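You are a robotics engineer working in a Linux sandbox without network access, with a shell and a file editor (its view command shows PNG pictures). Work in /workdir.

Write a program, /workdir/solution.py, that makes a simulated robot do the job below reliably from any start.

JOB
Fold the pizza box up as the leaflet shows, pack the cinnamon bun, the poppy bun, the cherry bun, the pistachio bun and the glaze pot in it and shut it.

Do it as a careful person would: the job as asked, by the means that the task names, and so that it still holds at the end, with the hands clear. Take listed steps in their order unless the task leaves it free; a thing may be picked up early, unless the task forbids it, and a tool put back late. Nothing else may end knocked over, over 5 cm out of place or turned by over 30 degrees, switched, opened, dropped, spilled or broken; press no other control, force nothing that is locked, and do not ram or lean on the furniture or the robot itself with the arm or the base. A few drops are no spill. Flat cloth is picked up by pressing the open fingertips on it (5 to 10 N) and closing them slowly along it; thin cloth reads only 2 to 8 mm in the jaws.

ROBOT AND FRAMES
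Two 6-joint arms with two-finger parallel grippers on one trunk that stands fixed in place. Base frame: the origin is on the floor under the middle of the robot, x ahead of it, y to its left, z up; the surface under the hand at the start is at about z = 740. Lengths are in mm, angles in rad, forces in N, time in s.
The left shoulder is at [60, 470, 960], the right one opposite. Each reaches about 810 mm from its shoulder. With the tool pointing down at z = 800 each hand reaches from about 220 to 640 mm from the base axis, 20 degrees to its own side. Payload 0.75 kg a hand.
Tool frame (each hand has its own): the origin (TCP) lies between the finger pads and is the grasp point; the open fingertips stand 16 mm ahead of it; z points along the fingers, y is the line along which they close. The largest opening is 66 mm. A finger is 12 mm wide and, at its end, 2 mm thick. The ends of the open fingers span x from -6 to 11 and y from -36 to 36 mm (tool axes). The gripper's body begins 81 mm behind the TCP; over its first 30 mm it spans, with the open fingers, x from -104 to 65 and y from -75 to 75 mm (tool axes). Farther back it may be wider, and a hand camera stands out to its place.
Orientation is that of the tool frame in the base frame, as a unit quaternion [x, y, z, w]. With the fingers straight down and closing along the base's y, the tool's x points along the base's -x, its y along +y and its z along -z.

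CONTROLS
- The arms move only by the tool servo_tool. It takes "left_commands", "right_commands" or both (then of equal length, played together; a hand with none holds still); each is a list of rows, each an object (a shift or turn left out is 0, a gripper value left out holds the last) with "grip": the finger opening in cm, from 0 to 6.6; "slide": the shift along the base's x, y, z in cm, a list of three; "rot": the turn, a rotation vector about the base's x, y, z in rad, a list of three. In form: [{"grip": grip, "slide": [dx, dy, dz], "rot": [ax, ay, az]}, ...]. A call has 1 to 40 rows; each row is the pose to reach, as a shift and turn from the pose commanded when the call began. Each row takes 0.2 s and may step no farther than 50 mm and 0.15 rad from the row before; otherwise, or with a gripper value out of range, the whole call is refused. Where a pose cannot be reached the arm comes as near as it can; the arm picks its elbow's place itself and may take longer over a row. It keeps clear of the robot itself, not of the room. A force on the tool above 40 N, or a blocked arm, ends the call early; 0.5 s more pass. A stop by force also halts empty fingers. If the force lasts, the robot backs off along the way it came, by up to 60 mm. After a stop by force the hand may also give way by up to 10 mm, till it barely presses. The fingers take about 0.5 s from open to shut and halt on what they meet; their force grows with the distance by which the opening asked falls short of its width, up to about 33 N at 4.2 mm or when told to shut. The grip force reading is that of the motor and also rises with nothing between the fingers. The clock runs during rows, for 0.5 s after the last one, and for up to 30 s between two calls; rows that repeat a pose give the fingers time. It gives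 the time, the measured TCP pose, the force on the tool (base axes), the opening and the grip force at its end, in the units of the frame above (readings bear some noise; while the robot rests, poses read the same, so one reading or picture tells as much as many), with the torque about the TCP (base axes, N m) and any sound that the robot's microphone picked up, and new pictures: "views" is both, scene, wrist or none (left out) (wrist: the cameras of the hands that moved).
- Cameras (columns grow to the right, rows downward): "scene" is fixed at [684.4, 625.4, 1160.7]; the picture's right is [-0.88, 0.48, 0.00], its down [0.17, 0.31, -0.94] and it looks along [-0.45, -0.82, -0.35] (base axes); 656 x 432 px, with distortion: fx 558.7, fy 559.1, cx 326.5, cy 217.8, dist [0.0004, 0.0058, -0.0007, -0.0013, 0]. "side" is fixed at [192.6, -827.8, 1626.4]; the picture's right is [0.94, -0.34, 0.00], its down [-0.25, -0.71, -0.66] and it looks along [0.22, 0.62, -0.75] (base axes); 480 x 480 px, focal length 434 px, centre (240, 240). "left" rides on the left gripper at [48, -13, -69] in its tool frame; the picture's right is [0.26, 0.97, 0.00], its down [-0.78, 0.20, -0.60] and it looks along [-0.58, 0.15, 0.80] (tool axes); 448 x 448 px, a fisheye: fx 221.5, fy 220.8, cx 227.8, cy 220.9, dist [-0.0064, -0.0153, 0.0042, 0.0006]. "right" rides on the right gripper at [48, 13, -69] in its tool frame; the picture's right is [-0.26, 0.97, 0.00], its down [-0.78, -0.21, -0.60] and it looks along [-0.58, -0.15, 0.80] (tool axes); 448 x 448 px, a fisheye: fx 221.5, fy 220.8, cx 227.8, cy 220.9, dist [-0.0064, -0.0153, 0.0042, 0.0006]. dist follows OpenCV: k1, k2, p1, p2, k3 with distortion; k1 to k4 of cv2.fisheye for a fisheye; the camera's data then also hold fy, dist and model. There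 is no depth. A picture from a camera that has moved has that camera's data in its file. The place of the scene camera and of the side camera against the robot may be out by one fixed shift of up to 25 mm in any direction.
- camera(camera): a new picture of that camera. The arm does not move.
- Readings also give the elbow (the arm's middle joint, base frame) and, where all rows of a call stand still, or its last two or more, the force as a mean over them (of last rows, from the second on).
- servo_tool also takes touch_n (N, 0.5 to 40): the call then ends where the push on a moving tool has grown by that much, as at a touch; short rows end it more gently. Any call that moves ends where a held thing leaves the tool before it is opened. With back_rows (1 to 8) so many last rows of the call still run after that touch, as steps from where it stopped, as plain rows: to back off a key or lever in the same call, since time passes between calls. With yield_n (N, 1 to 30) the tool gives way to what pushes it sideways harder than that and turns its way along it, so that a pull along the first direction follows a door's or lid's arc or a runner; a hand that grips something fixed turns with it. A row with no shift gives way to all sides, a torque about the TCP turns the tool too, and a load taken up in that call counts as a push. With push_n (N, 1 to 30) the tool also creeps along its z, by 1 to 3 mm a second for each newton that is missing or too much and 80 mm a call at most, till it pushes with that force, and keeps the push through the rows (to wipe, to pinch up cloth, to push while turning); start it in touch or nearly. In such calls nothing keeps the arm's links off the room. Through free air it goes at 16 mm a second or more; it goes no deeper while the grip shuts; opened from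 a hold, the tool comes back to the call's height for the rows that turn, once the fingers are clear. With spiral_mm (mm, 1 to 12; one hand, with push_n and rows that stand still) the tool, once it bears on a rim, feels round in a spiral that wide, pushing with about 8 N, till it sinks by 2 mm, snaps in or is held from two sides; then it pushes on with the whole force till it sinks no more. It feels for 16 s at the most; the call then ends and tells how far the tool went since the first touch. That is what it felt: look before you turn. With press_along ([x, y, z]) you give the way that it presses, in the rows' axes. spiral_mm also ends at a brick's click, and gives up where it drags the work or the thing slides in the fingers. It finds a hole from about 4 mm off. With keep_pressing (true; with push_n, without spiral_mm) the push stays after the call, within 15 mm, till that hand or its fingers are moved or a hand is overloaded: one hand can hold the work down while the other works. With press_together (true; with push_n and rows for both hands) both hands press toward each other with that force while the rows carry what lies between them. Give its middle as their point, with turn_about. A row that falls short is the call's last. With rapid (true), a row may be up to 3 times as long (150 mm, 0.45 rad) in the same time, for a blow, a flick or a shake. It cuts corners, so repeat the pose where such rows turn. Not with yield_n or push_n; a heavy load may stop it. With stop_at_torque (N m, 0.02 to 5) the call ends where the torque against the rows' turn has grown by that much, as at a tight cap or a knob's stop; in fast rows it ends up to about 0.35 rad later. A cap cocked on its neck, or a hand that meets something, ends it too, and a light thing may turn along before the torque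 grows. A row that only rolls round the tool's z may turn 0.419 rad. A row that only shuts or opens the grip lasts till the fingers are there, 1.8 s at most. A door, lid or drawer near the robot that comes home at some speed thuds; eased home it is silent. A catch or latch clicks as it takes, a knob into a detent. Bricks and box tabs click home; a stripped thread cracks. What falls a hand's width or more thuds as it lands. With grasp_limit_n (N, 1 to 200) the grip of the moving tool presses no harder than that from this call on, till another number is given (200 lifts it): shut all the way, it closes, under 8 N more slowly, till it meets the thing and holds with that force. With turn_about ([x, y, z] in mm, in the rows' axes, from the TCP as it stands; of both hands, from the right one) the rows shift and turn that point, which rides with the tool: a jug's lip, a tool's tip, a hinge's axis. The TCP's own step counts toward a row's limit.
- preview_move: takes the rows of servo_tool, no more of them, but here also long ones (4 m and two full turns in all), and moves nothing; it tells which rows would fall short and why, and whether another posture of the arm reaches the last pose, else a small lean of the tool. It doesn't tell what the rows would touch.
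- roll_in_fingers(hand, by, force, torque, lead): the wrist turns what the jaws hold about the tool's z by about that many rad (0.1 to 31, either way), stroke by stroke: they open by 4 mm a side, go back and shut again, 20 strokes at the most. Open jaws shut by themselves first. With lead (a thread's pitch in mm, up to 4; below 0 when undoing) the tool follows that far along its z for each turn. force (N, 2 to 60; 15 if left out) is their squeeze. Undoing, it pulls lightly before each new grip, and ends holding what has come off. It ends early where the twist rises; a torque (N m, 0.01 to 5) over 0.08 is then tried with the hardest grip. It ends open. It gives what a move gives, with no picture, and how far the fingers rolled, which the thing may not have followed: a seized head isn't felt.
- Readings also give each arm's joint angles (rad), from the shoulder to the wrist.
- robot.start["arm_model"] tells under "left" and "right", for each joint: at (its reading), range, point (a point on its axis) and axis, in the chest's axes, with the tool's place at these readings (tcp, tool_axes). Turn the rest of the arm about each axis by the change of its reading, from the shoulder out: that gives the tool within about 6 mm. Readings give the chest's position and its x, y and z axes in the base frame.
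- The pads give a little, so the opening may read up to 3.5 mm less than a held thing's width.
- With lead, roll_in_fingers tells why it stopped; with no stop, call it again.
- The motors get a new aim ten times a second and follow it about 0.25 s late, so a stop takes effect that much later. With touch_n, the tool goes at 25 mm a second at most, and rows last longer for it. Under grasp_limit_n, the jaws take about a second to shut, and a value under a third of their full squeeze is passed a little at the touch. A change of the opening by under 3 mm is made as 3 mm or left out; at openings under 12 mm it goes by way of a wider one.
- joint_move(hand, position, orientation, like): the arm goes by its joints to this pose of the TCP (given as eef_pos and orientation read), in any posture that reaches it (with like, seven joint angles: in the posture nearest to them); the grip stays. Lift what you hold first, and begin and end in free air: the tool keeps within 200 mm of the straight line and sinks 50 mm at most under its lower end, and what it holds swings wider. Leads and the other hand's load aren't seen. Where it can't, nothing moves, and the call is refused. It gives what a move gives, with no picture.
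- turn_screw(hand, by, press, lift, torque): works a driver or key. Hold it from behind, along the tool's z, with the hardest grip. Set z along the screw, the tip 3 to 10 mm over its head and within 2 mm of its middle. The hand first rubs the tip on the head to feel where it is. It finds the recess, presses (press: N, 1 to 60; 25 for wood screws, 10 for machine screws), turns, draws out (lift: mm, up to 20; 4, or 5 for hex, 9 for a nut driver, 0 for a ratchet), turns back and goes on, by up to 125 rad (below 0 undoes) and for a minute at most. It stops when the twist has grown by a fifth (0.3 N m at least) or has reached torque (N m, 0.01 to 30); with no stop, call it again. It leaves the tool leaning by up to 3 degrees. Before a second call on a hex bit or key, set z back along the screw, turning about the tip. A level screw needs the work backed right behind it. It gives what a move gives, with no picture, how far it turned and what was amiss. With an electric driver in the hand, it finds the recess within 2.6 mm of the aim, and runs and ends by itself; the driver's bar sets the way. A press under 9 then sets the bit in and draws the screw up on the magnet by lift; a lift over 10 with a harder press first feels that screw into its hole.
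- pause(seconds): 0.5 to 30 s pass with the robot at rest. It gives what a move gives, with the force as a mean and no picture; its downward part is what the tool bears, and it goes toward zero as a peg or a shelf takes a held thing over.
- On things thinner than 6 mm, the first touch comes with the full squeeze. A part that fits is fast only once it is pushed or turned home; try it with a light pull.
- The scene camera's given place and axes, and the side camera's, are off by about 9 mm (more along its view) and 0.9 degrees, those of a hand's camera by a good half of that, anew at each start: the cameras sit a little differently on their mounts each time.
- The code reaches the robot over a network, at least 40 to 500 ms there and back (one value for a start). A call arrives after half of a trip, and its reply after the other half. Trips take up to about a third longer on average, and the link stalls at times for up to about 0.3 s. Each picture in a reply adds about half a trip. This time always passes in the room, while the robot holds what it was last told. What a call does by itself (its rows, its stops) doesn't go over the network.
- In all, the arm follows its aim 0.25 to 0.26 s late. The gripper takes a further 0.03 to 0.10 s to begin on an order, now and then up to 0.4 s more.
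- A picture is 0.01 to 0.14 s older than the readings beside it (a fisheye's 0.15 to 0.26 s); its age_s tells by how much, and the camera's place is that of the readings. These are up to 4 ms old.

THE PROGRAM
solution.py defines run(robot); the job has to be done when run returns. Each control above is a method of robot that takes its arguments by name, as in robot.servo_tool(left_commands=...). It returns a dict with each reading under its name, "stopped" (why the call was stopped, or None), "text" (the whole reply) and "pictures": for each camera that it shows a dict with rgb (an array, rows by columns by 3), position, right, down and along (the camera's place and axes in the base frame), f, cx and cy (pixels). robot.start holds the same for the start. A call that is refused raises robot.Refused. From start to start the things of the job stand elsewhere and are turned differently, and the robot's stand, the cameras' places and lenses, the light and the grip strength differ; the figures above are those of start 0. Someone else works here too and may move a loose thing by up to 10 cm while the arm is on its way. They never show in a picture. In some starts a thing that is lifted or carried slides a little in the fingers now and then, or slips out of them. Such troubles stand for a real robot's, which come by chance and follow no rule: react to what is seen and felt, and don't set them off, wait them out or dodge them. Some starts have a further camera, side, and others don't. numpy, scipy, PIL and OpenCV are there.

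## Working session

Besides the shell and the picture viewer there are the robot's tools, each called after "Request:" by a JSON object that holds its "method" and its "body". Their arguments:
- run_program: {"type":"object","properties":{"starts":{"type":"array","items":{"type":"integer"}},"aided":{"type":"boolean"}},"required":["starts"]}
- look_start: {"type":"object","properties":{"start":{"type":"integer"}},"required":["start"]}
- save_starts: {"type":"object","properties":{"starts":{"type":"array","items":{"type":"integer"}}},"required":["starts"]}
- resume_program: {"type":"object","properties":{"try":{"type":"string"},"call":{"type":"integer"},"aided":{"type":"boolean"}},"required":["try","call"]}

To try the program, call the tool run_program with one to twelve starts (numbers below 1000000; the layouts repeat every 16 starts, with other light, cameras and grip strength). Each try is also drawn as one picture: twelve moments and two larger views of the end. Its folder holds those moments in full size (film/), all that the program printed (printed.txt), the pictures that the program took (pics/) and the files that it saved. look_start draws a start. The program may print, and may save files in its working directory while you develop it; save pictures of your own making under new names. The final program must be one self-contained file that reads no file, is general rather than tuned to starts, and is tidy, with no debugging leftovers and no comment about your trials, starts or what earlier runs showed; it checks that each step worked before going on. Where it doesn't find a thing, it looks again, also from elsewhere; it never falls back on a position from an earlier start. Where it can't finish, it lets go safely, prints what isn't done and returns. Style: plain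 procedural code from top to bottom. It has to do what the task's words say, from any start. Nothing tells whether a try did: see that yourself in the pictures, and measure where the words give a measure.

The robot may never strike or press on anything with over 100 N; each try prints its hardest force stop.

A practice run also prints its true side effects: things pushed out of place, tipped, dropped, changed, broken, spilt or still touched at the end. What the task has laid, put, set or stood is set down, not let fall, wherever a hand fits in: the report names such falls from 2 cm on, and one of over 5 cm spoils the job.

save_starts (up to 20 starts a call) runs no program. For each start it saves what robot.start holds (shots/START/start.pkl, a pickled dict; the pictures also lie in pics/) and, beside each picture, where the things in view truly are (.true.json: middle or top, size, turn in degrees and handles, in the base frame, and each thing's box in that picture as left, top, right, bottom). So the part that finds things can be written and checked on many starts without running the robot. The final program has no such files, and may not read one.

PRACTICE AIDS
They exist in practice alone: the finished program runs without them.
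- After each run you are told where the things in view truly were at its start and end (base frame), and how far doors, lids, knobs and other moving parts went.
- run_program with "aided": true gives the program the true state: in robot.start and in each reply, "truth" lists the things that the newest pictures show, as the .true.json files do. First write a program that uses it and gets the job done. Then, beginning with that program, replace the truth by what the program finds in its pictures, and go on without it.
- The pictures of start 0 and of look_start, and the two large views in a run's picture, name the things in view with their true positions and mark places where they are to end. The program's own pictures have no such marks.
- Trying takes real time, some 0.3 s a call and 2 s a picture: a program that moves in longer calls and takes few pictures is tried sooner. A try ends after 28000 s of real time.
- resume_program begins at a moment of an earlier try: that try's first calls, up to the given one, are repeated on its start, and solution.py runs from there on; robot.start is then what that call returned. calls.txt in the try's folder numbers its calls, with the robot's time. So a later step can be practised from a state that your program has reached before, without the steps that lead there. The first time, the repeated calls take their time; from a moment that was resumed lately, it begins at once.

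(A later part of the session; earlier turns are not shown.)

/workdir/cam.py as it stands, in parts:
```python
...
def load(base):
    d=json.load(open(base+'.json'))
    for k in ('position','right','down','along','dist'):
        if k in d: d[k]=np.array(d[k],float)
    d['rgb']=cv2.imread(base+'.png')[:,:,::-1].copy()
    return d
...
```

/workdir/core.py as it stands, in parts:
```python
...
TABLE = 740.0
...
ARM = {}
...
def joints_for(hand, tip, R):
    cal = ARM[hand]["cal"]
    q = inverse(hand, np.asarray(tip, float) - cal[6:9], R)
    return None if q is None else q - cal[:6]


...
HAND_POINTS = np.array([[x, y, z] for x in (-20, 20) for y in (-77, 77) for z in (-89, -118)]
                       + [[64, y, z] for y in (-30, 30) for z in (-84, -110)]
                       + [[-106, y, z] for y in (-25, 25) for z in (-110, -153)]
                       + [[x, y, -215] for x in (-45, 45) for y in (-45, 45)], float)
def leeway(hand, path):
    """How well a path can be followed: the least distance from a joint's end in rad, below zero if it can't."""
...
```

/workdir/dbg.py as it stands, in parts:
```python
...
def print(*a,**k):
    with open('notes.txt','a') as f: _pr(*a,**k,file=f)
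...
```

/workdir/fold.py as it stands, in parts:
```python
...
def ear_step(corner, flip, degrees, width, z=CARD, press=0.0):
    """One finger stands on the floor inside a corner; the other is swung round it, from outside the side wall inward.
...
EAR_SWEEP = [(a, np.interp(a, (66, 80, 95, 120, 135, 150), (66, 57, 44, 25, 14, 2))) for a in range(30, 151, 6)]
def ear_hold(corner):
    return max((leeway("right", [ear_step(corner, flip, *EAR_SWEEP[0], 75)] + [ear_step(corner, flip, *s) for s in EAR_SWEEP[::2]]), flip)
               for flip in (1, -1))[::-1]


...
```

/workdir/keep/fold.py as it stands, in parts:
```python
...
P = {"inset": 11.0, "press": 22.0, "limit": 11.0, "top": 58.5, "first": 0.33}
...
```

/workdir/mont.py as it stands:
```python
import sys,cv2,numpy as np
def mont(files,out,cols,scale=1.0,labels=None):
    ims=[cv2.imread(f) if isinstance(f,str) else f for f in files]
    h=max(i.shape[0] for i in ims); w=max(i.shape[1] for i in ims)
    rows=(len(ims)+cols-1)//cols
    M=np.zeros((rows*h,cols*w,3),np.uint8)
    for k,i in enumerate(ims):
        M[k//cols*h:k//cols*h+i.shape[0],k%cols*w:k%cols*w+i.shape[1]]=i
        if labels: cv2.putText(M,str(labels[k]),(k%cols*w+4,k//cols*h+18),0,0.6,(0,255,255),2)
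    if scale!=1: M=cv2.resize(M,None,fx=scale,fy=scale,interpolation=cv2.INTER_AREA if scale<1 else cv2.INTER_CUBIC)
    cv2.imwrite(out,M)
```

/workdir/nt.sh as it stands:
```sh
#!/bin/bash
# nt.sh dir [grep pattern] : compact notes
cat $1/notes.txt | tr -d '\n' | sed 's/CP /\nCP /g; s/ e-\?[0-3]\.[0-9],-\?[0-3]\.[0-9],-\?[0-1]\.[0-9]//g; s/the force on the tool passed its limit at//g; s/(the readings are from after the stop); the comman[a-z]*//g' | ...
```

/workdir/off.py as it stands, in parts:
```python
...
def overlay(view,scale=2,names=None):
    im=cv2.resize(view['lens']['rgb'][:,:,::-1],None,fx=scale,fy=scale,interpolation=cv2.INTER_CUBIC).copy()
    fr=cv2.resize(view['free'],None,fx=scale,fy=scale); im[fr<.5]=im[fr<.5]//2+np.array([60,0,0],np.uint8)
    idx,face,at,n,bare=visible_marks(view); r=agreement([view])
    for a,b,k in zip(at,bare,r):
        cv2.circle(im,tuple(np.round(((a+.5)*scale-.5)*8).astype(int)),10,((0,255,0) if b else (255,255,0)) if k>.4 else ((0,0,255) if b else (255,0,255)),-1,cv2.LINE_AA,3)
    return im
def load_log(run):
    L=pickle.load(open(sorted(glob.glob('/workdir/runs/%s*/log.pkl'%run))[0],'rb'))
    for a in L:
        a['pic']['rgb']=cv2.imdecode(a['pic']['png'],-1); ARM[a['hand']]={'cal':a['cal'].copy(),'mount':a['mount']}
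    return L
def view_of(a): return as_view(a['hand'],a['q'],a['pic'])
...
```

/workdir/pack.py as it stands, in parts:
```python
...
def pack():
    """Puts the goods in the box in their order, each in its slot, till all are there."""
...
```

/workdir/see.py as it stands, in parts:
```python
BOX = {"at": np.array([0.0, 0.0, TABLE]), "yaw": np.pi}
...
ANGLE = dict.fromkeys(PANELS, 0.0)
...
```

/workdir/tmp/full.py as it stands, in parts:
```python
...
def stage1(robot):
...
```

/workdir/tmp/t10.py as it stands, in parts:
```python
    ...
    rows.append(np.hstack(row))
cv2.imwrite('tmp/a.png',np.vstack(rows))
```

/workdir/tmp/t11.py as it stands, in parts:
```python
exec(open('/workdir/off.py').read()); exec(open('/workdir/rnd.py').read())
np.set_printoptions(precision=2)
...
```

Request:
{"method": "run_program", "body": {"starts": [19,21,24,27], "aided": true}}

```text
start 19: the program ran to its end; ended at 1796 s after 908 calls; force stops 7, the hardest at 55 N; side effects: bun board was pushed out of place; bun pistachio was dropped, not set down; picture: runs/070_start19/film.png
truly, at the start (base frame, mm): pizza box middle [392.0, -210.0, 741.0], turned -167.0 degrees; cinnamon bun middle [327.0, 106.0, 762.0]; pizza box inside top [392.0, -212.0, 743.0], turned -167.0 degrees; poppy bun middle [328.0, 196.0, 762.0]; cherry bun middle [418.0, 105.0, 762.0]; pistachio bun middle [418.0, 195.0, 762.0]; glaze pot middle [507.0, 105.0, 764.0], turned -90.0 degrees; dark serving board middle [418.0, 150.0, 745.0], turned -90.0 degrees; pizza box front wall middle [364.0, -90.0, 741.0], turned to -0.0 degrees (shut 90.0, open 0.0); pizza box right front ear middle [249.0, -118.0, 741.0], turned to -0.0 degrees (shut 90.0, open 0.0); pizza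 box wall top middle [357.0, -61.0, 741.0], turned to -0.0 degrees (shut 90.0, open 0.0); pizza box right side middle [277.0, -237.0, 741.0], turned to 0.0 degrees (shut 90.0, open 0.0); pizza box inner wall middle [350.0, -33.0, 741.0], turned to 0.0 degrees (shut 90.0, open 0.0); pizza box left front ear middle [479.0, -64.0, 741.0], turned to -0.0 degrees (shut 90.0, open 0.0); pizza box left side middle [507.0, -183.0, 741.0], turned to 0.0 degrees (shut 90.0, open 0.0); pizza box back wall middle [420.0, -330.0, 741.0], turned to -0.0 degrees (shut 90.0, open 0.0)
truly, at the end (base frame, mm): pizza box middle [327.0, -8.0, 741.0], turned -167.0 degrees; cinnamon bun middle [282.0, -50.0, 755.0]; pizza box inside top [327.0, -10.0, 743.0], turned -167.0 degrees; poppy bun middle [376.0, -44.0, 755.0]; cherry bun middle [353.0, 43.0, 755.0]; pistachio bun middle [267.0, 34.0, 755.0]; glaze pot middle [318.0, -7.0, 757.0], turned 142.0 degrees; pizza box right lid wing middle [280.0, -216.0, 853.0], turned to 76.2 degrees (shut 90.0, open 0.0); pizza box lid flap middle [383.0, -254.0, 920.0], turned to 84.4 degrees (shut 90.0, open 0.0); pizza box lid middle [373.0, -207.0, 836.0], turned to 15.5 degrees (shut 90.0, open 0.0); pizza box right back ear middle [287.0, -115.0, 769.0], turned to 86.1 degrees (shut 90.0, open 0.0); pizza box right side middle [237.0, -29.0, 768.0], turned to 88.7 degrees (shut 90.0, open 0.0); pizza box left lid wing middle [459.0, -174.0, 853.0], turned to 77.2 degrees (shut 90.0, open 0.0); pizza box back wall middle [354.0, -124.0, 755.0], turned to 31.6 degrees (shut 90.0, open 0.0); pizza box left back ear middle [410.0, -87.0, 769.0], turned to 85.2 degrees (shut 90.0, open 0.0); pizza box wall top middle [306.0, 83.0, 795.0],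 turned to 81.0 degrees (shut 90.0, open 0.0)
truly, parts that move: pizza box front wall turns from 90 (shut) to 0 (open) degrees: -0 at the start, -0.1 to 91.5 on the way, 89.5 at the end; pizza box right front ear turns from 90 (shut) to 0 (open) degrees: -0 at the start, -10.8 to 145.9 on the way, 89.7 at the end; pizza box wall top turns from 90 (shut) to 0 (open) degrees: -0 at the start, -0 to 97.9 on the way, 81 at the end; pizza box right side turns from 90 (shut) to 0 (open) degrees: 0 at the start, 0 to 141.3 on the way, 88.7 at the end; pizza box inner wall turns from 90 (shut) to 0 (open) degrees: 0 at the start, -3.5 to 108.3 on the way, 98.2 at the end; pizza box left front ear turns from 90 (shut) to 0 (open) degrees: -0 at the start, -10.9 to 141.9 on the way, 89.7 at the end; pizza box left side turns from 90 (shut) to 0 (open) degrees: 0 at the start, 0 to 141.3 on the way, 88.7 at the end; pizza box back wall turns from 90 (shut) to 0 (open) degrees: -0 at the start, -0.2 to 35.8 on the way, 31.6 at the end

start 21: the program ran to its end; ended at 240 s after 108 calls; force stops 0; side effects: bun box right side is still touched; picture: runs/070_start21/film.png
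truly, at the start (base frame, mm): pizza box middle [448.0, -108.0, 741.0], turned -166.0 degrees; cinnamon bun middle [429.0, 176.0, 762.0]; pizza box inside top [448.0, -110.0, 743.0], turned -166.0 degrees; poppy bun middle [411.0, 264.0, 762.0]; cherry bun middle [517.0, 194.0, 762.0]; pistachio bun middle [499.0, 281.0, 762.0]; glaze pot middle [605.0, 212.0, 764.0], turned -78.0 degrees; pizza box right front ear middle [304.0, -17.0, 741.0], turned to -0.0 degrees (shut 90.0, open 0.0); pizza box front wall middle [418.0, 12.0, 741.0], turned to -0.0 degrees (shut 90.0, open 0.0); pizza box right side middle [333.0, -136.0, 741.0], turned to -0.0 degrees (shut 90.0, open 0.0); pizza box wall top middle [411.0, 41.0, 741.0], turned to -0.0 degrees (shut 90.0, open 0.0); pizza box inner wall middle [404.0, 69.0, 741.0], turned to -0.0 degrees (shut 90.0, open 0.0); pizza box left front ear middle [533.0, 39.0, 741.0], turned to -0.0 degrees (shut 90.0, open 0.0); pizza box right back ear middle [362.0, -255.0, 741.0], turned to 0.0 degrees (shut 90.0, open 0.0); pizza box left side middle [562.0, -80.0, 741.0], turned to 0.0 degrees (shut 90.0, open 0.0); pizza box back wall middle [477.0, -228.0, 741.0], turned to -0.0 degrees (shut 90.0, open 0.0)
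truly, at the end (base frame, mm): pizza box middle [507.0, -115.0, 741.0], turned -168.0 degrees; cinnamon bun middle [429.0, 176.0, 762.0]; pizza box inside top [508.0, -117.0, 743.0], turned -168.0 degrees; poppy bun middle [411.0, 264.0, 762.0]; cherry bun middle [517.0, 194.0, 762.0]; pistachio bun middle [499.0, 281.0, 762.0]; glaze pot middle [605.0, 212.0, 764.0], turned -78.0 degrees; pizza box right side middle [417.0, -134.0, 768.0], turned to 87.6 degrees (shut 90.0, open 0.0); pizza box right front ear middle [392.0, -14.0, 768.0], turned to -0.1 degrees (shut 90.0, open 0.0); pizza box right back ear middle [441.0, -254.0, 768.0], turned to 0.2 degrees (shut 90.0, open 0.0); pizza box front wall middle [482.0, 5.0, 742.0], turned to 0.5 degrees (shut 90.0, open 0.0); pizza box back wall middle [532.0, -236.0, 741.0], turned to 0.1 degrees (shut 90.0, open 0.0); pizza box wall top middle [476.0, 35.0, 742.0], turned to -0.1 degrees (shut 90.0, open 0.0); pizza box inner wall middle [470.0, 63.0, 742.0], turned to -0.1 degrees (shut 90.0, open 0.0); pizza box left side middle [623.0, -92.0, 742.0], turned to 0.2 degrees (shut 90.0, open 0.0); pizza box left front ear middle [598.0, 28.0, 742.0], turned to 0.4 degrees (shut 90.0, open 0.0)
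truly, parts that move: pizza box right front ear turns from 90 (shut) to 0 (open) degrees: -0 at the start, -0.1 to -0 on the way, -0.1 at the end; pizza box front wall turns from 90 (shut) to 0 (open) degrees: -0 at the start, -0 to 0.5 on the way, 0.5 at the end; pizza box right side turns from 90 (shut) to 0 (open) degrees: -0 at the start, -0 to 87.6 on the way, 87.6 at the end; pizza box wall top turns from 90 (shut) to 0 (open) degrees: -0 at the start, -0.1 to -0 on the way, -0.1 at the end; pizza box inner wall turns from 90 (shut) to 0 (open) degrees: -0 at the start, -0.1 to -0 on the way, -0.1 at the end; pizza box left front ear turns from 90 (shut) to 0 (open) degrees: -0 at the start, -0 to 0.4 on the way, 0.4 at the end; pizza box right back ear turns from 90 (shut) to 0 (open) degrees: 0 at the start, 0 to 0.2 on the way, 0.2 at the end; pizza box left side turns from 90 (shut) to 0 (open) degrees: 0 at the start, 0 to 0.2 on the way, 0.2 at the end

start 24: the program ran to its end; ended at 1216 s after 638 calls; force stops 0; side effects: none; picture: runs/070_start24/film.png
truly, at the start (base frame, mm): pizza box middle [349.0, -216.0, 741.0], turned 149.0 degrees; cinnamon bun middle [318.0, 96.0, 762.0]; pizza box inside top [349.0, -218.0, 743.0], turned 149.0 degrees; poppy bun middle [318.0, 186.0, 762.0]; cherry bun middle [408.0, 97.0, 762.0]; pistachio bun middle [407.0, 186.0, 762.0]; glaze pot middle [498.0, 97.0, 764.0], turned -90.0 degrees; pizza box right side middle [248.0, -156.0, 741.0], turned to 0.0 degrees (shut 90.0, open 0.0); pizza box right front ear middle [310.0, -51.0, 741.0], turned to 0.0 degrees (shut 90.0, open 0.0); dark serving board middle [408.0, 142.0, 745.0], turned -90.0 degrees; pizza box front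 wall middle [412.0, -110.0, 741.0], turned to -0.0 degrees (shut 90.0, open 0.0); pizza box right back ear middle [185.0, -262.0, 741.0], turned to 0.0 degrees (shut 90.0, open 0.0); pizza box wall top middle [427.0, -84.0, 741.0], turned to -0.0 degrees (shut 90.0, open 0.0); pizza box back wall middle [287.0, -322.0, 741.0], turned to -0.0 degrees (shut 90.0, open 0.0); pizza box inner wall middle [442.0, -59.0, 741.0], turned to -0.0 degrees (shut 90.0, open 0.0); pizza box left side middle [451.0, -276.0, 741.0], turned to -0.0 degrees (shut 90.0, open 0.0)
truly, at the end (base frame, mm): pizza box middle [393.0, -326.0, 742.0], turned -176.0 degrees; cinnamon bun middle [318.0, 96.0, 762.0]; pizza box inside top [394.0, -328.0, 743.0], turned -176.0 degrees; poppy bun middle [318.0, 186.0, 762.0]; cherry bun middle [408.0, 97.0, 762.0]; pistachio bun middle [407.0, 186.0, 762.0]; glaze pot middle [498.0, 97.0, 764.0], turned -90.0 degrees; pizza box inner wall middle [379.0, -144.0, 742.0], turned to -0.3 degrees (shut 90.0, open 0.0); pizza box wall top middle [382.0, -174.0, 742.0], turned to 0.5 degrees (shut 90.0, open 0.0); pizza box front wall middle [384.0, -203.0, 742.0], turned to -0.0 degrees (shut 90.0, open 0.0); pizza box left front ear middle [452.0, -225.0, 772.0], turned to 83.2 degrees (shut 90.0, open 0.0); pizza box right front ear middle [320.0, -236.0, 772.0], turned to 84.5 degrees (shut 90.0, open 0.0); pizza box left side middle [488.0, -319.0, 768.0], turned to 82.2 degrees (shut 90.0, open 0.0); pizza box right side middle [299.0, -334.0, 768.0], turned to 82.0 degrees (shut 90.0, open 0.0); dark serving board middle [408.0, 142.0, 745.0], turned -90.0 degrees; pizza box right back ear middle [335.0, -427.0, 772.0], turned to 84.7 degrees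 (shut 90.0, open 0.0)
truly, parts that move: pizza box right side turns from 90 (shut) to 0 (open) degrees: 0 at the start, 0 to 141.4 on the way, 82 at the end; pizza box right front ear turns from 90 (shut) to 0 (open) degrees: 0 at the start, -11 to 145.3 on the way, 84.5 at the end; pizza box front wall turns from 90 (shut) to 0 (open) degrees: -0 at the start, -0.1 to 0.4 on the way, -0 at the end; pizza box right back ear turns from 90 (shut) to 0 (open) degrees: 0 at the start, -11.3 to 145.3 on the way, 84.7 at the end; pizza box wall top turns from 90 (shut) to 0 (open) degrees: -0 at the start, -0 to 1.2 on the way, 0.5 at the end; pizza box back wall turns from 90 (shut) to 0 (open) degrees: -0 at the start, -0 to 0.2 on the way, -0 at the end; pizza box inner wall turns from 90 (shut) to 0 (open) degrees: -0 at the start, -0.4 to 0.5 on the way, -0.3 at the end; pizza box left side turns from 90 (shut) to 0 (open) degrees: -0 at the start, -0 to 141.3 on the way, 82.2 at the end

start 27: the program ran to its end; ended at 1123 s after 549 calls; force stops 4, the hardest at 40 N; side effects: none; picture: runs/070_start27/film.png
truly, at the start (base frame, mm): pizza box middle [360.0, -155.0, 741.0], turned -167.0 degrees; cinnamon bun middle [324.0, 124.0, 762.0]; pizza box inside top [361.0, -157.0, 743.0], turned -167.0 degrees; poppy bun middle [312.0, 213.0, 762.0]; cherry bun middle [414.0, 137.0, 762.0]; pistachio bun middle [400.0, 225.0, 762.0]; glaze pot middle [502.0, 150.0, 764.0], turned -82.0 degrees; dark serving board middle [407.0, 181.0, 745.0], turned -82.0 degrees; pizza box front wall middle [332.0, -35.0, 741.0], turned to -0.0 degrees (shut 90.0, open 0.0); pizza box right side middle [245.0, -182.0, 741.0], turned to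 0.0 degrees (shut 90.0, open 0.0); pizza box wall top middle [325.0, -6.0, 741.0], turned to -0.0 degrees (shut 90.0, open 0.0); pizza box right front ear middle [217.0, -63.0, 741.0], turned to -0.0 degrees (shut 90.0, open 0.0); pizza box inner wall middle [319.0, 23.0, 741.0], turned to 0.0 degrees (shut 90.0, open 0.0); pizza box left side middle [475.0, -128.0, 741.0], turned to 0.0 degrees (shut 90.0, open 0.0); pizza box left front ear middle [447.0, -9.0, 741.0], turned to -0.0 degrees (shut 90.0, open 0.0); pizza box back wall middle [388.0, -275.0, 741.0], turned to -0.0 degrees (shut 90.0, open 0.0)
truly, at the end (base frame, mm): pizza box middle [343.0, -226.0, 742.0], turned -179.0 degrees; cinnamon bun middle [324.0, 124.0, 762.0]; pizza box inside top [343.0, -227.0, 743.0], turned -179.0 degrees; poppy bun middle [312.0, 213.0, 762.0]; cherry bun middle [414.0, 137.0, 762.0]; pistachio bun middle [400.0, 225.0, 762.0]; glaze pot middle [502.0, 150.0, 764.0], turned -82.0 degrees; pizza box right front ear middle [275.0, -131.0, 771.0], turned to 84.2 degrees (shut 90.0, open 0.0); pizza box front wall middle [340.0, -102.0, 742.0], turned to 0.6 degrees (shut 90.0, open 0.0); pizza box inner wall middle [339.0, -59.0, 770.0], turned to 1.4 degrees (shut 90.0, open 0.0); pizza box left front ear middle [435.0, -101.0, 768.0], turned to -0.6 degrees (shut 90.0, open 0.0); pizza box wall top middle [340.0, -74.0, 745.0], turned to 56.2 degrees (shut 90.0, open 0.0); pizza box left side middle [438.0, -223.0, 768.0], turned to 82.7 degrees (shut 90.0, open 0.0); pizza box right side middle [249.0, -228.0, 768.0], turned to 83.0 degrees (shut 90.0, open 0.0); pizza box left back ear middle [412.0, -321.0, 771.0], turned to 82.9 degrees (shut 90.0, open 0.0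); pizza box right back ear middle [280.0, -323.0, 771.0], turned to 84.3 degrees (shut 90.0, open 0.0)
truly, parts that move: pizza box front wall turns from 90 (shut) to 0 (open) degrees: -0 at the start, -1.8 to 2.1 on the way, 0.6 at the end; pizza box right side turns from 90 (shut) to 0 (open) degrees: 0 at the start, 0 to 140.5 on the way, 83 at the end; pizza box wall top turns from 90 (shut) to 0 (open) degrees: -0 at the start, -0.1 to 103.2 on the way, 56.2 at the end; pizza box right front ear turns from 90 (shut) to 0 (open) degrees: -0 at the start, -9.2 to 145.8 on the way, 84.2 at the end; pizza box inner wall turns from 90 (shut) to 0 (open) degrees: 0 at the start, -3.5 to 14.6 on the way, 1.4 at the end; pizza box left side turns from 90 (shut) to 0 (open) degrees: 0 at the start, 0 to 140.8 on the way, 82.7 at the end; pizza box left front ear turns from 90 (shut) to 0 (open) degrees: -0 at the start, -9.7 to 0.3 on the way, -0.6 at the end; pizza box back wall turns from 90 (shut) to 0 (open) degrees: -0 at the start, -8.9 to 3.7 on the way, 0 at the end
```

```bash
cd /workdir
sed -i 's/| grep -E/| sed "s\/ f[0-9]*\\\/1 \/ \/g" | grep -E/' nt.sh; ./nt.sh runs/070_start19 "CP (roll|wings|pack|lid)"; echo; ./nt.sh runs/070_start21 "CP sides"
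```

```text
CP roll call 364 t=737 box 398,-237 y196 [room -66>40 to 360,-144 y180] | 45 60 53 56 51 48 56 55 59 61 51 52 cal [ 0.4  0.1  0.2 -2.7 -0.3 -0.9] [-12.1  -0.2  -0.9   1.9   0.1  -1.6] [ 0.1 -0.5 -0.1] [0.4 0.2 0.5 0.1 0.1 0.1] | 
CP roll2 call 423 t=880 box 358,-145 y181 w1.8-0/56/1 66/38/-4 35/53/0 F-346/53/0 F569/53/0 F490/53/0 F-689/52/0 F588/59/2 F492/58/4 F891/59/15 F1291/57/34 F1391/50/57 F090/96/49 F389/97/61 w20.5 g2089/95/65 w19.8 g3189/93/68 w19.4 g3089/93/69 w19.4 g3089/92/70 w19.4 g3089/91/71 w19.1 g2989/91/72 S w19.4 z18.9 F22 89/90/73 [] [] w18.4 g989/78/90 w14.8 g689/72/100 w12.2 g1290/70/106 w8.6 g1090/72/108 S w9.0 z4.3 F15 90/81/100 ['click, click'] [] | 
CP wings call 477 t=975 box 358,-143 y181 |f 3(0) g0.4 c1 t-13=17 |f 17(17) c-1 t-2=80 |f 44(44) r1.8=90 o=142 |f 85(84) |rw 3(0) [room -22>41 to 426,-114 y180] | g0.8 c-4 t-8=37 |rw 18(18) c-7 t-0=77 |rw 42(42) r1.8=89 o=142 |rw 85(84) |lw 2(1) g1.1 c-10 t-4=36 |lw 17(17) c-1 t-5=69 |lw 36(36) r1.8=90 o=142 |lw 85(84) [room 65>8 to 300,-54 y180] | f88/7 [room 6>8 to 300,-54 y180] 
CP pack call 674 t=1397 box 299,-53 y181 {0.81 }cin:-1,1,-0 {0.82 }pis:-0,1,-0 {0.75 }pop:-1,0,0 {0.84 }che:-1,1,0 {0.90 }gla:-2,0,-0  [cin l 0.106 l0.42] (0.92 -0.9,0.7)cin:-1,1,-0 w46.1 g0.6 (0.60 -1.2,-0.8)cin:-3,1,5 w46.1 g0.3 (0.80 -0.7,0.5)cin:-1,0,3 w46.1 g0.4 (0.85 -0.9,1.6)cin:-2,-0,0  [pop l 0.106 l-0.42] (0.80 -0.8,0.6)pop:-2,1,0 w46.1 g0.3 (0.65 -0.1,-0.9)pop:-2,-0,2 w46.1 g0.6 (0.60 -2.8,1.3)pop:-4,1,3 w46.1 g0.0 (0.83 -0.2,1.5)pop:0,0,-0  [che l 0.113 l0.15] (0.86 0.6,0.1)che:-1,1,0 w46.1 g0.7 (0.78 1.3,-2.0)che:-0,0,2 w46.1 g1.0 (0.78 0.2,-3.1)che:1,1,1 w46.1 g0.1 (0.75 -2.1,-2.2)che:-1,-0,0  [pis l 0.116 l0.15] (0.85 -0.0,-1.2)pis:-0,-0,0 w46.1 g0.3 (0.52 2.2,-1.9)pis:1,-0,-1 w46.1 g0.4 (0.39 1.2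,0.6)pis:-0,-0,1 LOST w46.1 g0.0 {0.75 }pis:0,-0,-0  [gla l 0.112 l0.00] (0.98 0.0,0.3)gla:-2,1,-0 w39.2 g8.4 (0.45 5.2,-3.0)gla:1,-1,-6 w39.2 g8.1 (0.87 -5.8,-1.1)gla:-3,0,-4 w39.2 g8.0 (0.98 -6.0,1.6)gla:-1,0,-0 
CP lid call 838 t=1633 box 299,-53 y181 | f94/2 lift:0/9/84/83/84 let go:0/-2/84/83/84 |bw 21(22) l 0(-2) under:22/-2/84/83/84 118:22/26/84/83/84 horn:22/27/84/83/84 135:22/40/84/83/84 SHORT ['stopped in row 6 (right hand):  40 N '] 145:22/39/84/80/81 SHORT ['stopped in row 4 (right hand):  40 N '] 155:22/39/84/78/80 SHORT ['stopped in row 3 (right hand):  45 N '] 163:22/39/84/78/79 SHORT ['stopped in row 3 (right hand):  51 N '] 172:22/39/84/77/78 ~ SHORT ['stopped in row 3 (right hand):  55 N '] 172:22/39/84/77/78 out:22/40/84/77/78 SHORT ['stopped in row 3 (right hand):  48 N '] 180:22/39/84/76/77 SHORT ['stopped in row 3 (right hand):  53 N '] press:22/40/85/76/77 off:22/32/84/76/77 off:22/32/84/76/77 |l 90(17) f54/7 e-18.3,-48.3,-12.3 |l 90(17) f55/7 e-18.6,-48.3,-12.1 |l 90(16) f62/7 e-18.6,-48.0,-12.6 STUCK the box is not to be seen

CP sides call 58 t=128 box 444,-104 y194 |rs -1(0) [room -5>40 to 486,-126 y194] | g0.5 c-3 t-15=8 |rs 9(8) c-3 t-6=58 |rs 31(30) r1.9=88 STUCK a place is out of the right hand's reach
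```

```bash
cd /workdir; ./nt.sh runs/070_start24 "CP (V)"; echo; ./nt.sh runs/070_start27 "CP (ears|V|roll)"
```

```text
CP V call 402 t=762 box 381,-226 y183 |wt 0(-0) g-1.0 g-0.0 g1.3 c-1 t-13=0/-0 |wt 1(0) g0.4 c-2 t-14=0/-0 |wt 1(0) g-0.6 g0.3 c-1 t-15=0/-0 |wt 1(0) g0.1 g1.0 c-2 t-14=0/-0 |wt 1(0) g0.1 g0.6 c-0 t-14=0/-0 |wt 1(0) g0.5 c-2 t-15=0/-0 |wt 1(0) g0.2 c-0 t-15=0/-0 |wt 0(0) g0.1 g1.3 c-1 t-14=0/-0 |wt 1(0) g0.6 c-1 t-14=0/-0 |wt 1(0) g-0.3 g0.7 c-1 t-14=0/-0 |wt 1(0) g0.4 c-1 t-14=0/-0 |wt 1(0) g-0.2 g0.4 c-0 t-15=0/-0 |wt 1(0) g-0.0 g0.6 c-1 t-14=0/-0 |wt 1(0) g-0.0 g0.5 c-1 t-13=0/-0 STUCK the wall top does not stay up

CP ears call 220 t=469 box 337,-176 y193 |rfe -0(-1) SHORT ["right hand out of reach, approached as far as the arm can: row 12 (row 12: the arm would meet the robot's body; short by 11.0 mm a"] SHORT ["right hand out of reach, approached as far as the arm can: row 1 (row 1: the arm would meet the robot's body; short by 13.0 mm and"] SHORT ["right hand out of reach, approached as far as the arm can: row 1 (row 1: the arm would meet the robot's body; short by 45.0 mm and"] SHORT ["right hand out of reach, approached as far as the arm can: row 1 (row 1: the arm would meet the robot's body; short by 29.0 mm and"] SHORT ["right hand out of reach, approached as far as the arm can: row 1 (row 1: the arm would meet the robot's body; short by 14.0 mm and"] SHORT ['stopped in row 11 (right hand):  40 N '] e0/89 |rfe 1(0) f103/3 [room -1>40 to 324,-186 y180] | f79/7 SHORT ["right hand out of reach, approached as far as the arm can: row 1 (row 1: the arm would meet the robot's body; short by 5.0 mm and "] SHORT ["right hand out of reach, approached as far as the arm can: row 1 (row 1: the arm would meet the robot's body; short by 37.0 mm and"] SHORT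 ["right hand out of reach, approached as far as the arm can: row 1 (row 1: the arm would meet the robot's body; short by 24.0 mm and"] SHORT ["right hand out of reach, approached as far as the arm can: row 1 (row 1: the arm would meet the robot's body; short by 12.0 mm and"] SHORT ['stopped in row 10 (right hand):  40 N '] SHORT ['stopped in row 5 (right hand): the arm was blocked (hand on something outside); the commanded pose is now the measured one'] SHORT ['stopped in row 4 (right hand): the arm was blocked (hand on something outside); the commanded pose is now the measured one'] e9/87 SHORT ['stopped in row 4 (right hand): the arm was blocked (hand on something outside); the commanded pose is now the measured one'] |rfe 4(4) f102/5 [room -508>11 to 528,-144 y162] | e146/83 |rfe 86(86) |lfe 96(-1) |lbe -1(-1) SHORT ['right hand out of reach, approached as far as the arm can: row 1 (row 1: joint 2 at its end (1 is at the shoulder); short by 3.0 m'] e143/82 |lbe 83(84) |rbe 20(21) e146/83 |rbe 84(86) 
CP V call 370 t=728 box 526,-139 y161 |wt 0(0) [room -137>43 to 372,-204 y180] | g-0.2 g1.6 c-0 t-1=27/14 |wt 11(10) c-1 t-4=51/12 |wt 25(25) c-1 t-17=103/7 |wt 58(58) 
CP roll call 436 t=876 box 374,-226 y180 [room -40>42 to 342,-150 y180] | 54 56 55 56 48 56 54 58 56 60 57 52 cal [-0.1 -0.1  0.6  1.2 -0.1 -1.9] [14.   0.5 -0.1 -4.1 -1.7  1.2] [ 0.1 -0.3  0.5] [0.3 0.4 0.3 0.1 0.1 0.1] | 
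CP roll2 call 501 t=1031 box 342,-152 y180 w2.0-0/59/1 SHORT ['stopped in row 16 (left hand):  40 N '] 2/92/4 SHORT ['stopped in row 3 (left hand):  40 N '] -0/57/1 F-2-1/38/-2 F6-1/44/-1 F5-0/45/-1 F-50/50/-1 F50/52/-0 F40/52/-0 F30/52/-0 F20/52/-0 F20/52/-0 F0-0/53/-0 F-1-0/58/3 w16.1 g10/63/5 w12.8 g2-0/68/4 w1.9 g261/82/7 S w2.6 z8.8 F14 -0/83/6 [] [] w16.1 g02/67/3 w11.3 g02/70/4 w8.6 g12/73/4 S w2.8 z3.4 F16 -0/87/3 [] [] w15.9 g12/67/2 w11.3 g12/70/4 w8.6 g12/73/4 S w2.2 z8.3 F24 -0/83/7 [] [] STUCK no click
```

```bash
cd /workdir; ls runs/070_start19/film | head -30; cat > tmp/lg.py <<'E'
# lg.py run first last cols [overlay] : montage of logged pictures by call number
exec(open('/workdir/off.py').read())
L=load_log(sys.argv[1]); a,b=int(sys.argv[2]),int(sys.argv[3]); S=[x for x in L if a<=x['call']<=b]
ims=[]
for i,x in enumerate(S):
    v=view_of(x); ARM[x['hand']]['cal']=x['cal']
    if len(sys.argv)>5:
        k=L.index(x); n=next((y for y in L[k+1:] if y['tag']!=x['tag'] or y['box'][1]!=x['box'][1]),L[-1])
        BOX.update(at=n['box'][0],yaw=n['box'][1]); ANGLE.update(n['angle']); ims.append(overlay(v,1))
    else: ims.append(x['pic']['rgb'][:,:,::-1])
mont(ims,'tmp/a.png',int(sys.argv[4]),labels=[x['call'] for x in S])
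E
python3 tmp/lg.py 070_start19 839 910 4
```

```text
00_0s.png
01_59s.png
02_102s.png
03_175s.png
04_292s.png
05_450s.png
06_618s.png
07_854s.png
08_1056s.png
09_1299s.png
10_1525s.png
11_1796s.png
```

View /workdir/tmp/a.png

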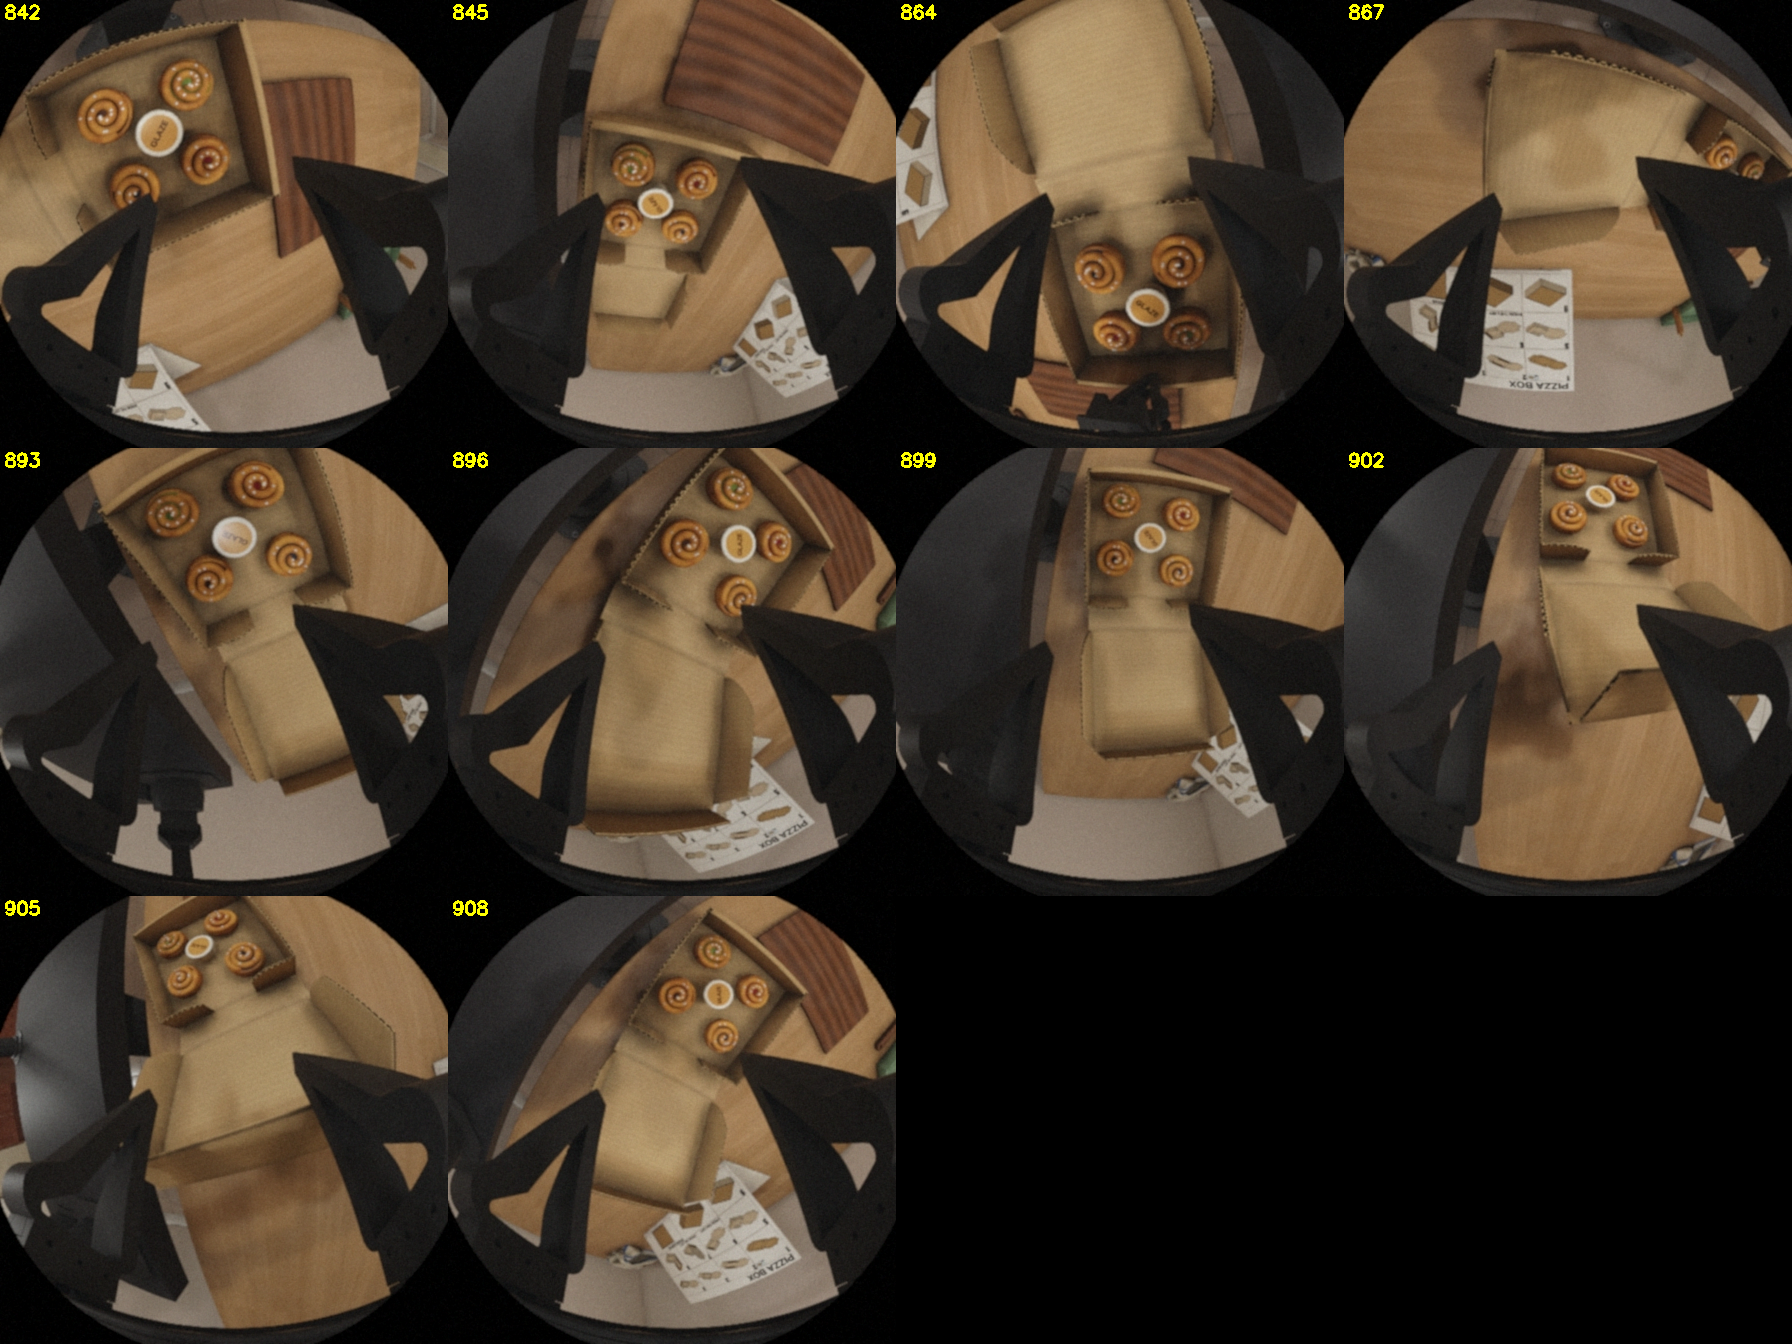

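```bash
cd /workdir; ls -d runs/05[5-9]*; for r in 056 057 058; do echo == $r; cat runs/${r}_start3/printed.txt | tr '\n' ' ' | cut -c1-900; echo; done; ls runs/058_start3
```

```text
runs/055_start3
runs/056_start3
runs/057_start3
runs/058_start3
runs/059_start13
runs/059_start6
== 056
box 404,-64 y178 t=1378 lift bw=34 l=15 f=98 wt=83; [403.0, -63.0, 743.0]  let go bw=6 l=-0 f=97 wt=83; [403.0, -63.0, 741.0]   bw=6 l=-0 f=97 wt=83; [403.0, -63.0, 741.0]  SHORT ['stopped in row 3 (right hand): the force on the tool passed its limit at 40 N (the readings are from after the'] SHORT ['stopped in row 5 (right hand): the force on the tool passed its limit at 40 N (the readings are from after the'] under bw=6 l=-0 f=97 wt=83; [403.0, -63.0, 742.0]  110 bw=90 l=18 f=97 wt=84; [404.0, -62.0, 741.0]   l e 0,0,1 F 11,-9,-5 w 16.8 |horn bw=89 l=12 f=97 wt=84; [407.0, -38.0, 741.0]   r e 2,-3,4 F -10,-10,-1 w 0.0 |130 bw=91 l=30 f=97 wt=84; [407.0, -38.0, 741.0]  SHORT ['stopped in row 8 (right hand): the force on the tool passed its limit at 40 N (the readings are from after the']  r e 0,0,0 F 3,1,7 w 0.0 |150 bw=90 l=38 f=93 wt=90; [425.0, -28.0, 741.0]  SHORT ['stopped in row 4

== 057
box 404,-64 y178 t=1378 lift bw=64 l=9 f=97 wt=84; [403.0, -63.0, 742.0]  let go bw=64 l=9 f=97 wt=84; [403.0, -63.0, 741.0]   bw=21 l=-2 f=97 wt=84; [403.0, -63.0, 741.0]  under bw=21 l=-2 f=97 wt=84; [403.0, -63.0, 741.0]  110 bw=90 l=19 f=97 wt=84; [403.0, -63.0, 741.0]   l e 1,0,-2 F -0,1,9 w 8.4 | l e 1,2,-5 F 11,-14,-4 w 10.6 |open bw=90 l=19 f=97 wt=84; [404.0, -61.0, 741.0]   l e 1,2,-4 F 0,2,-8 w 10.6 |horn bw=90 l=19 f=97 wt=84; [404.0, -61.0, 741.0]   l e -0,1,-4 F 10,-12,-3 w 13.7 |horn bw=90 l=19 f=97 wt=84; [403.0, -62.0, 741.0]   l e -0,2,-4 F 11,-12,-5 w 13.7 |horn bw=90 l=19 f=97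 wt=84; [404.0, -62.0, 741.0]   l e -2,5,-12 F 10,-10,-6 w 16.8 |horn bw=90 l=18 f=97 wt=84; [404.0, -57.0, 741.0]   t=1441  box 405,-63,783 y178 wt=88 l=11 iw=91 fw=90 rfe=90 rlw=96 llw=97 lf=96 bw=79  

== 058
box 401,-77 y178 t=750 | f 0 | f 0 g0.2 c-1 g-0.0 t-12=17 | f 17 c-1 t-1=82 | f 46 r2.0=89 o=143 | f 84 box 423,-138 y177 t=865 | rw 0 g-0.0 g0.6 c-0 g0.1 t-13=0 | rw 0 g0.3 c-2 g-0.3 t-11=37 | rw 19 c-9 t-0=76 | rw 43 | rw 43 r2.0=89 o=142 | rw 84 box 417,-165 y178 t=986 | lw 1 g-0.6 g0.9 c-0 g-0.4 t-13=0 | lw 0 g0.2 c-1 g0.3 t-15=1 | lw 1 g1.0 c-1 g-0.7 t-15=1 | lw 1 g0.7 c-1 g0.4 t-15=1 | lw 1 g0.5 c-1 g0.2 t-14=18 | lw 18 c-1 t-5=69 | lw 37 | lw 37 r2.0=90 o=142 | lw 84 box 414,-162 y178 t=1202 box 381,-70 y179 t=1214 right -0.30 w45.9 g0.2 w45.9  r e -1,-2,-3 F -6,-7,3 w 45.9 | left 0.42 w46.2 g0.0 w46.2  l e -3,2,-5 F -10,16,4 w 46.2 | left -0.42 w46.2 g0.3 w46.2  l e -1,2,-2 F -6,7,6 w 46.2 | left 0.00 w45.9 g0.6 w45.9  l e 2,1,-3 F 1,-1,4 w 45.9 | left -0.30 w39.5 g8.4 w39.5  l e -3,1,-5 F 1,-1,4 w 39.5 | PACKED box 385,-66 y178 t=1364 lift bw=64 l=11 f=84 lw=82 rw=83; [386.0, -6

calls.txt
film
film.png
pics
printed.txt
solution.py
```

```bash
cd /workdir; cat runs/058_start3/printed.txt | tr '\n' ' ' | cut -c880-1900; echo; python3 - <<'E'
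import pickle,glob
L=pickle.load(open('/workdir/runs/070_start19/log.pkl','rb'))
T=L[-1]['truth']
for k in ('pizza box right lid wing','pizza box right side','pizza box lid flap','pizza box lid'): print(T[k])
E
```

```text
=82 rw=83; [386.0, -64.0, 741.0]  let go bw=64 l=11 f=84 lw=84 rw=83; [386.0, -64.0, 741.0]   bw=22 l=3 f=84 lw=84 rw=83; [386.0, -64.0, 741.0]  under bw=22 l=3 f=84 lw=84 rw=83; [386.0, -64.0, 741.0]  118 bw=90 l=27 f=84 lw=84 rw=83; [386.0, -64.0, 741.0]   l e 0,2,-3 F 9,-9,-5 w 14.8 |horn bw=90 l=26 f=84 lw=84 rw=83; [387.0, -62.0, 742.0]   r e 2,-1,2 F -8,-9,1 w 0.0 |135 bw=89 l=42 f=84 lw=85 rw=85; [387.0, -61.0, 741.0]   r e 1,-1,2 F -7,-10,4 w 0.0 |145 bw=89 l=52 f=84 lw=87 rw=87; [387.0, -61.0, 741.0]   r e 1,-3,0 F -8,-11,2 w 0.0 |155 bw=90 l=63 f=88 lw=87 rw=87; [387.0, -61.0, 741.0]   r e 2,-2,0 F -8,-12,4 w 0.0 |163 bw=91 l=71 f=98 lw=87 rw=87; [388.0, -59.0, 741.0]   r e 2,-2,0 F -9,-13,4 w 0.0 |172 bw=91 l=81 f=106 lw=88 rw=88; [389.0, -59.0, 741.0]   r e 2,-2,-1 F -2,-4,5 w 0.0 |172 bw=91 l=81 f=106 lw=88 rw=88; [389.0, -59.0, 741.0]  out bw=90 l=82 f=95 lw=88 rw=88; [389.0, -59.0, 741.0]   r e -2,-4,-5 F -10,-13,5 w 0.0 |180 bw=91 l=92 f=89 lw=88 rw=88; [388.0, -58.0, 741.0]   r e -1,-4,-4 

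{'name': 'pizza box right lid wing', 'centre': [280.0, -216.0, 853.0], 'handles': [[276.0, -214.0, 872.0]], 'moves': 'turns', 'axis': [-0.15, 0.66, -0.73], 'pivot': [288.0, -227.0, 836.0], 'now': 76.2, 'shut_open': [90.0, 0.0], 'call': 908}
{'name': 'pizza box right side', 'centre': [237.0, -29.0, 768.0], 'moves': 'turns', 'axis': [-0.22, 0.97, 0.0], 'pivot': [238.0, -29.0, 741.0], 'now': 88.7, 'shut_open': [90.0, 0.0], 'call': 908}
{'name': 'pizza box lid flap', 'centre': [383.0, -254.0, 920.0], 'handles': [[381.0, -244.0, 931.0]], 'moves': 'turns', 'axis': [-0.97, -0.22, 0.0], 'pivot': [387.0, -268.0, 903.0], 'now': 84.4, 'shut_open': [90.0, 0.0], 'call': 908}
{'name': 'pizza box lid', 'centre': [373.0, -207.0, 836.0], 'moves': 'turns', 'axis': [-0.97, -0.22, 0.0], 'pivot': [359.0, -146.0, 769.0], 'now': 15.5, 'shut_open': [90.0, 0.0], 'call': 908}
```

```bash
cd /workdir; cat > tmp/t12.py <<'E'
exec(open('/workdir/off.py').read()); exec(open('/workdir/fold.py').read())
L=load_log('070_start27'); ARM['right']['cal']=[a for a in L if a['hand']=='right'][-1]['cal']
for at,yaw in (((337,-176),193),((324,-186),180),((360,-186),180),((400,-186),180)):
    BOX.update(at=np.array([*at,TABLE]),yaw=np.radians(yaw))
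    print(at,yaw,[(c,[round(leeway("right", [ear_step(c, flip, *EAR_SWEEP[0], 75)] + [ear_step(c, flip, *s) for s in EAR_SWEEP[::2]]),2) for flip in (1,-1)]) for c in ((1,-1),(1,1))])
    c=(1,-1); flip=ear_hold(c)[0]
    for s in EAR_SWEEP[::5]:
        tip,R=ear_step(c,flip,*s)[:2]; P=tip+HAND_POINTS@R.T; print('   ',s[0],P[P[:,0].argmin()],joints_for('right',tip,R))
E
python3 tmp/t12.py; grep -o "SHORT[^]]*\]" runs/070_start27/notes.txt | head -3; python3 tmp/lg.py 070_start27 220 370 6; python3 - <<'E'
import cv2
im=cv2.imread('/workdir/tmp/a.png'); cv2.imwrite('/workdir/tmp/a.png',cv2.resize(im,None,fx=.55,fy=.55,interpolation=cv2.INTER_AREA))
E
```

```text
(337, -176) 193 [((1, -1), [np.float64(-0.19), -1.0]), ((1, 1), [-1.0, np.float64(0.01)])]
    30 [ 143.5 -135.6  834.7] [ 1.1  0.4  2.1  0.3  0.5 -0.4]
    60 [ 152.3 -142.6  952.1] [1.1 0.5 2.1 0.  0.5 0.4]
    90 [ 175.6 -108.   849.4] [ 1.1  0.5  2.  -0.   0.6  0.9]
    120 [ 195.6 -144.1  828.4] [1.  0.5 2.  0.1 0.7 1.2]
    150 [ 198.7 -191.9  829.9] [0.9 0.5 2.  0.4 0.6 1.4]
(324, -186) 180 [((1, -1), [np.float64(-0.22), -1.0]), ((1, 1), [-1.0, np.float64(-0.22)])]
    30 [ 143.4 -108.4  863.2] [ 1.1  0.4  2.1  0.1  0.5 -0.1]
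    60 [ 151.5 -111.9  952.1] [ 1.1  0.5  2.  -0.1  0.5  0.7]
    90 [182.  -83.4 849.4] [ 1.1  0.5  1.9 -0.1  0.6  1.2]
    120 [ 193.4 -123.2  828.4] [1.  0.5 1.9 0.1 0.6 1.5]
    150 [ 185.6 -170.4  829.9] [1.  0.5 2.1 0.3 0.5 1.7]
(360, -186) 180 [((1, -1), [np.float64(0.01), -1.0]), ((1, 1), [-1.0, np.float64(0.01)])]
    30 [ 179.4 -108.4  863.2] [ 1.   0.5  2.   0.2  0.5 -0.2]
    60 [ 187.5 -111.9  952.1] [ 1.1  0.5  1.9 -0.   0.5  0.6]
    90 [218.  -83.4 849.4] [ 1.   0.6  1.9 -0.1  0.6  1.1]
    120 [ 229.4 -123.2  828.4] [0.9 0.6 1.9 0.1 0.7 1.4]
    150 [ 221.6 -170.4  829.9] [0.9 0.5 2.  0.3 0.6 1.7]
(400, -186) 180 [((1, -1), [np.float64(0.3), -1.0]), ((1, 1), [-1.0, np.float64(0.29)])]
    30 [ 219.4 -108.4  863.2] [ 0.9  0.5  1.9  0.2  0.6 -0.3]
    60 [ 227.5 -111.9  952.1] [ 1.   0.6  1.9 -0.   0.6  0.5]
    90 [258.  -83.4 849.4] [ 0.9  0.6  1.8 -0.   0.7  1. ]
    120 [ 269.4 -123.2  828.4] [0.9 0.6 1.7 0.1 0.8 1.3]
    150 [ 261.6 -170.4  829.9] [0.8 0.6 1.9 0.3 0.6 1.6]
SHORT ["right hand out of reach, approached as far as the arm can: row 12 (row 12: the arm would meet the robot's body; short by 11.0 mm a"]
SHORT ["right hand out of reach, approached as far as the arm can: row 1 (row 1: the arm would meet the robot's body; short by 13.0 mm and"]
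SHORT ["right hand out of reach, approached as far as the arm can: row 1 (row 1: the arm would meet the robot's body; short by 45.0 mm and"]
```

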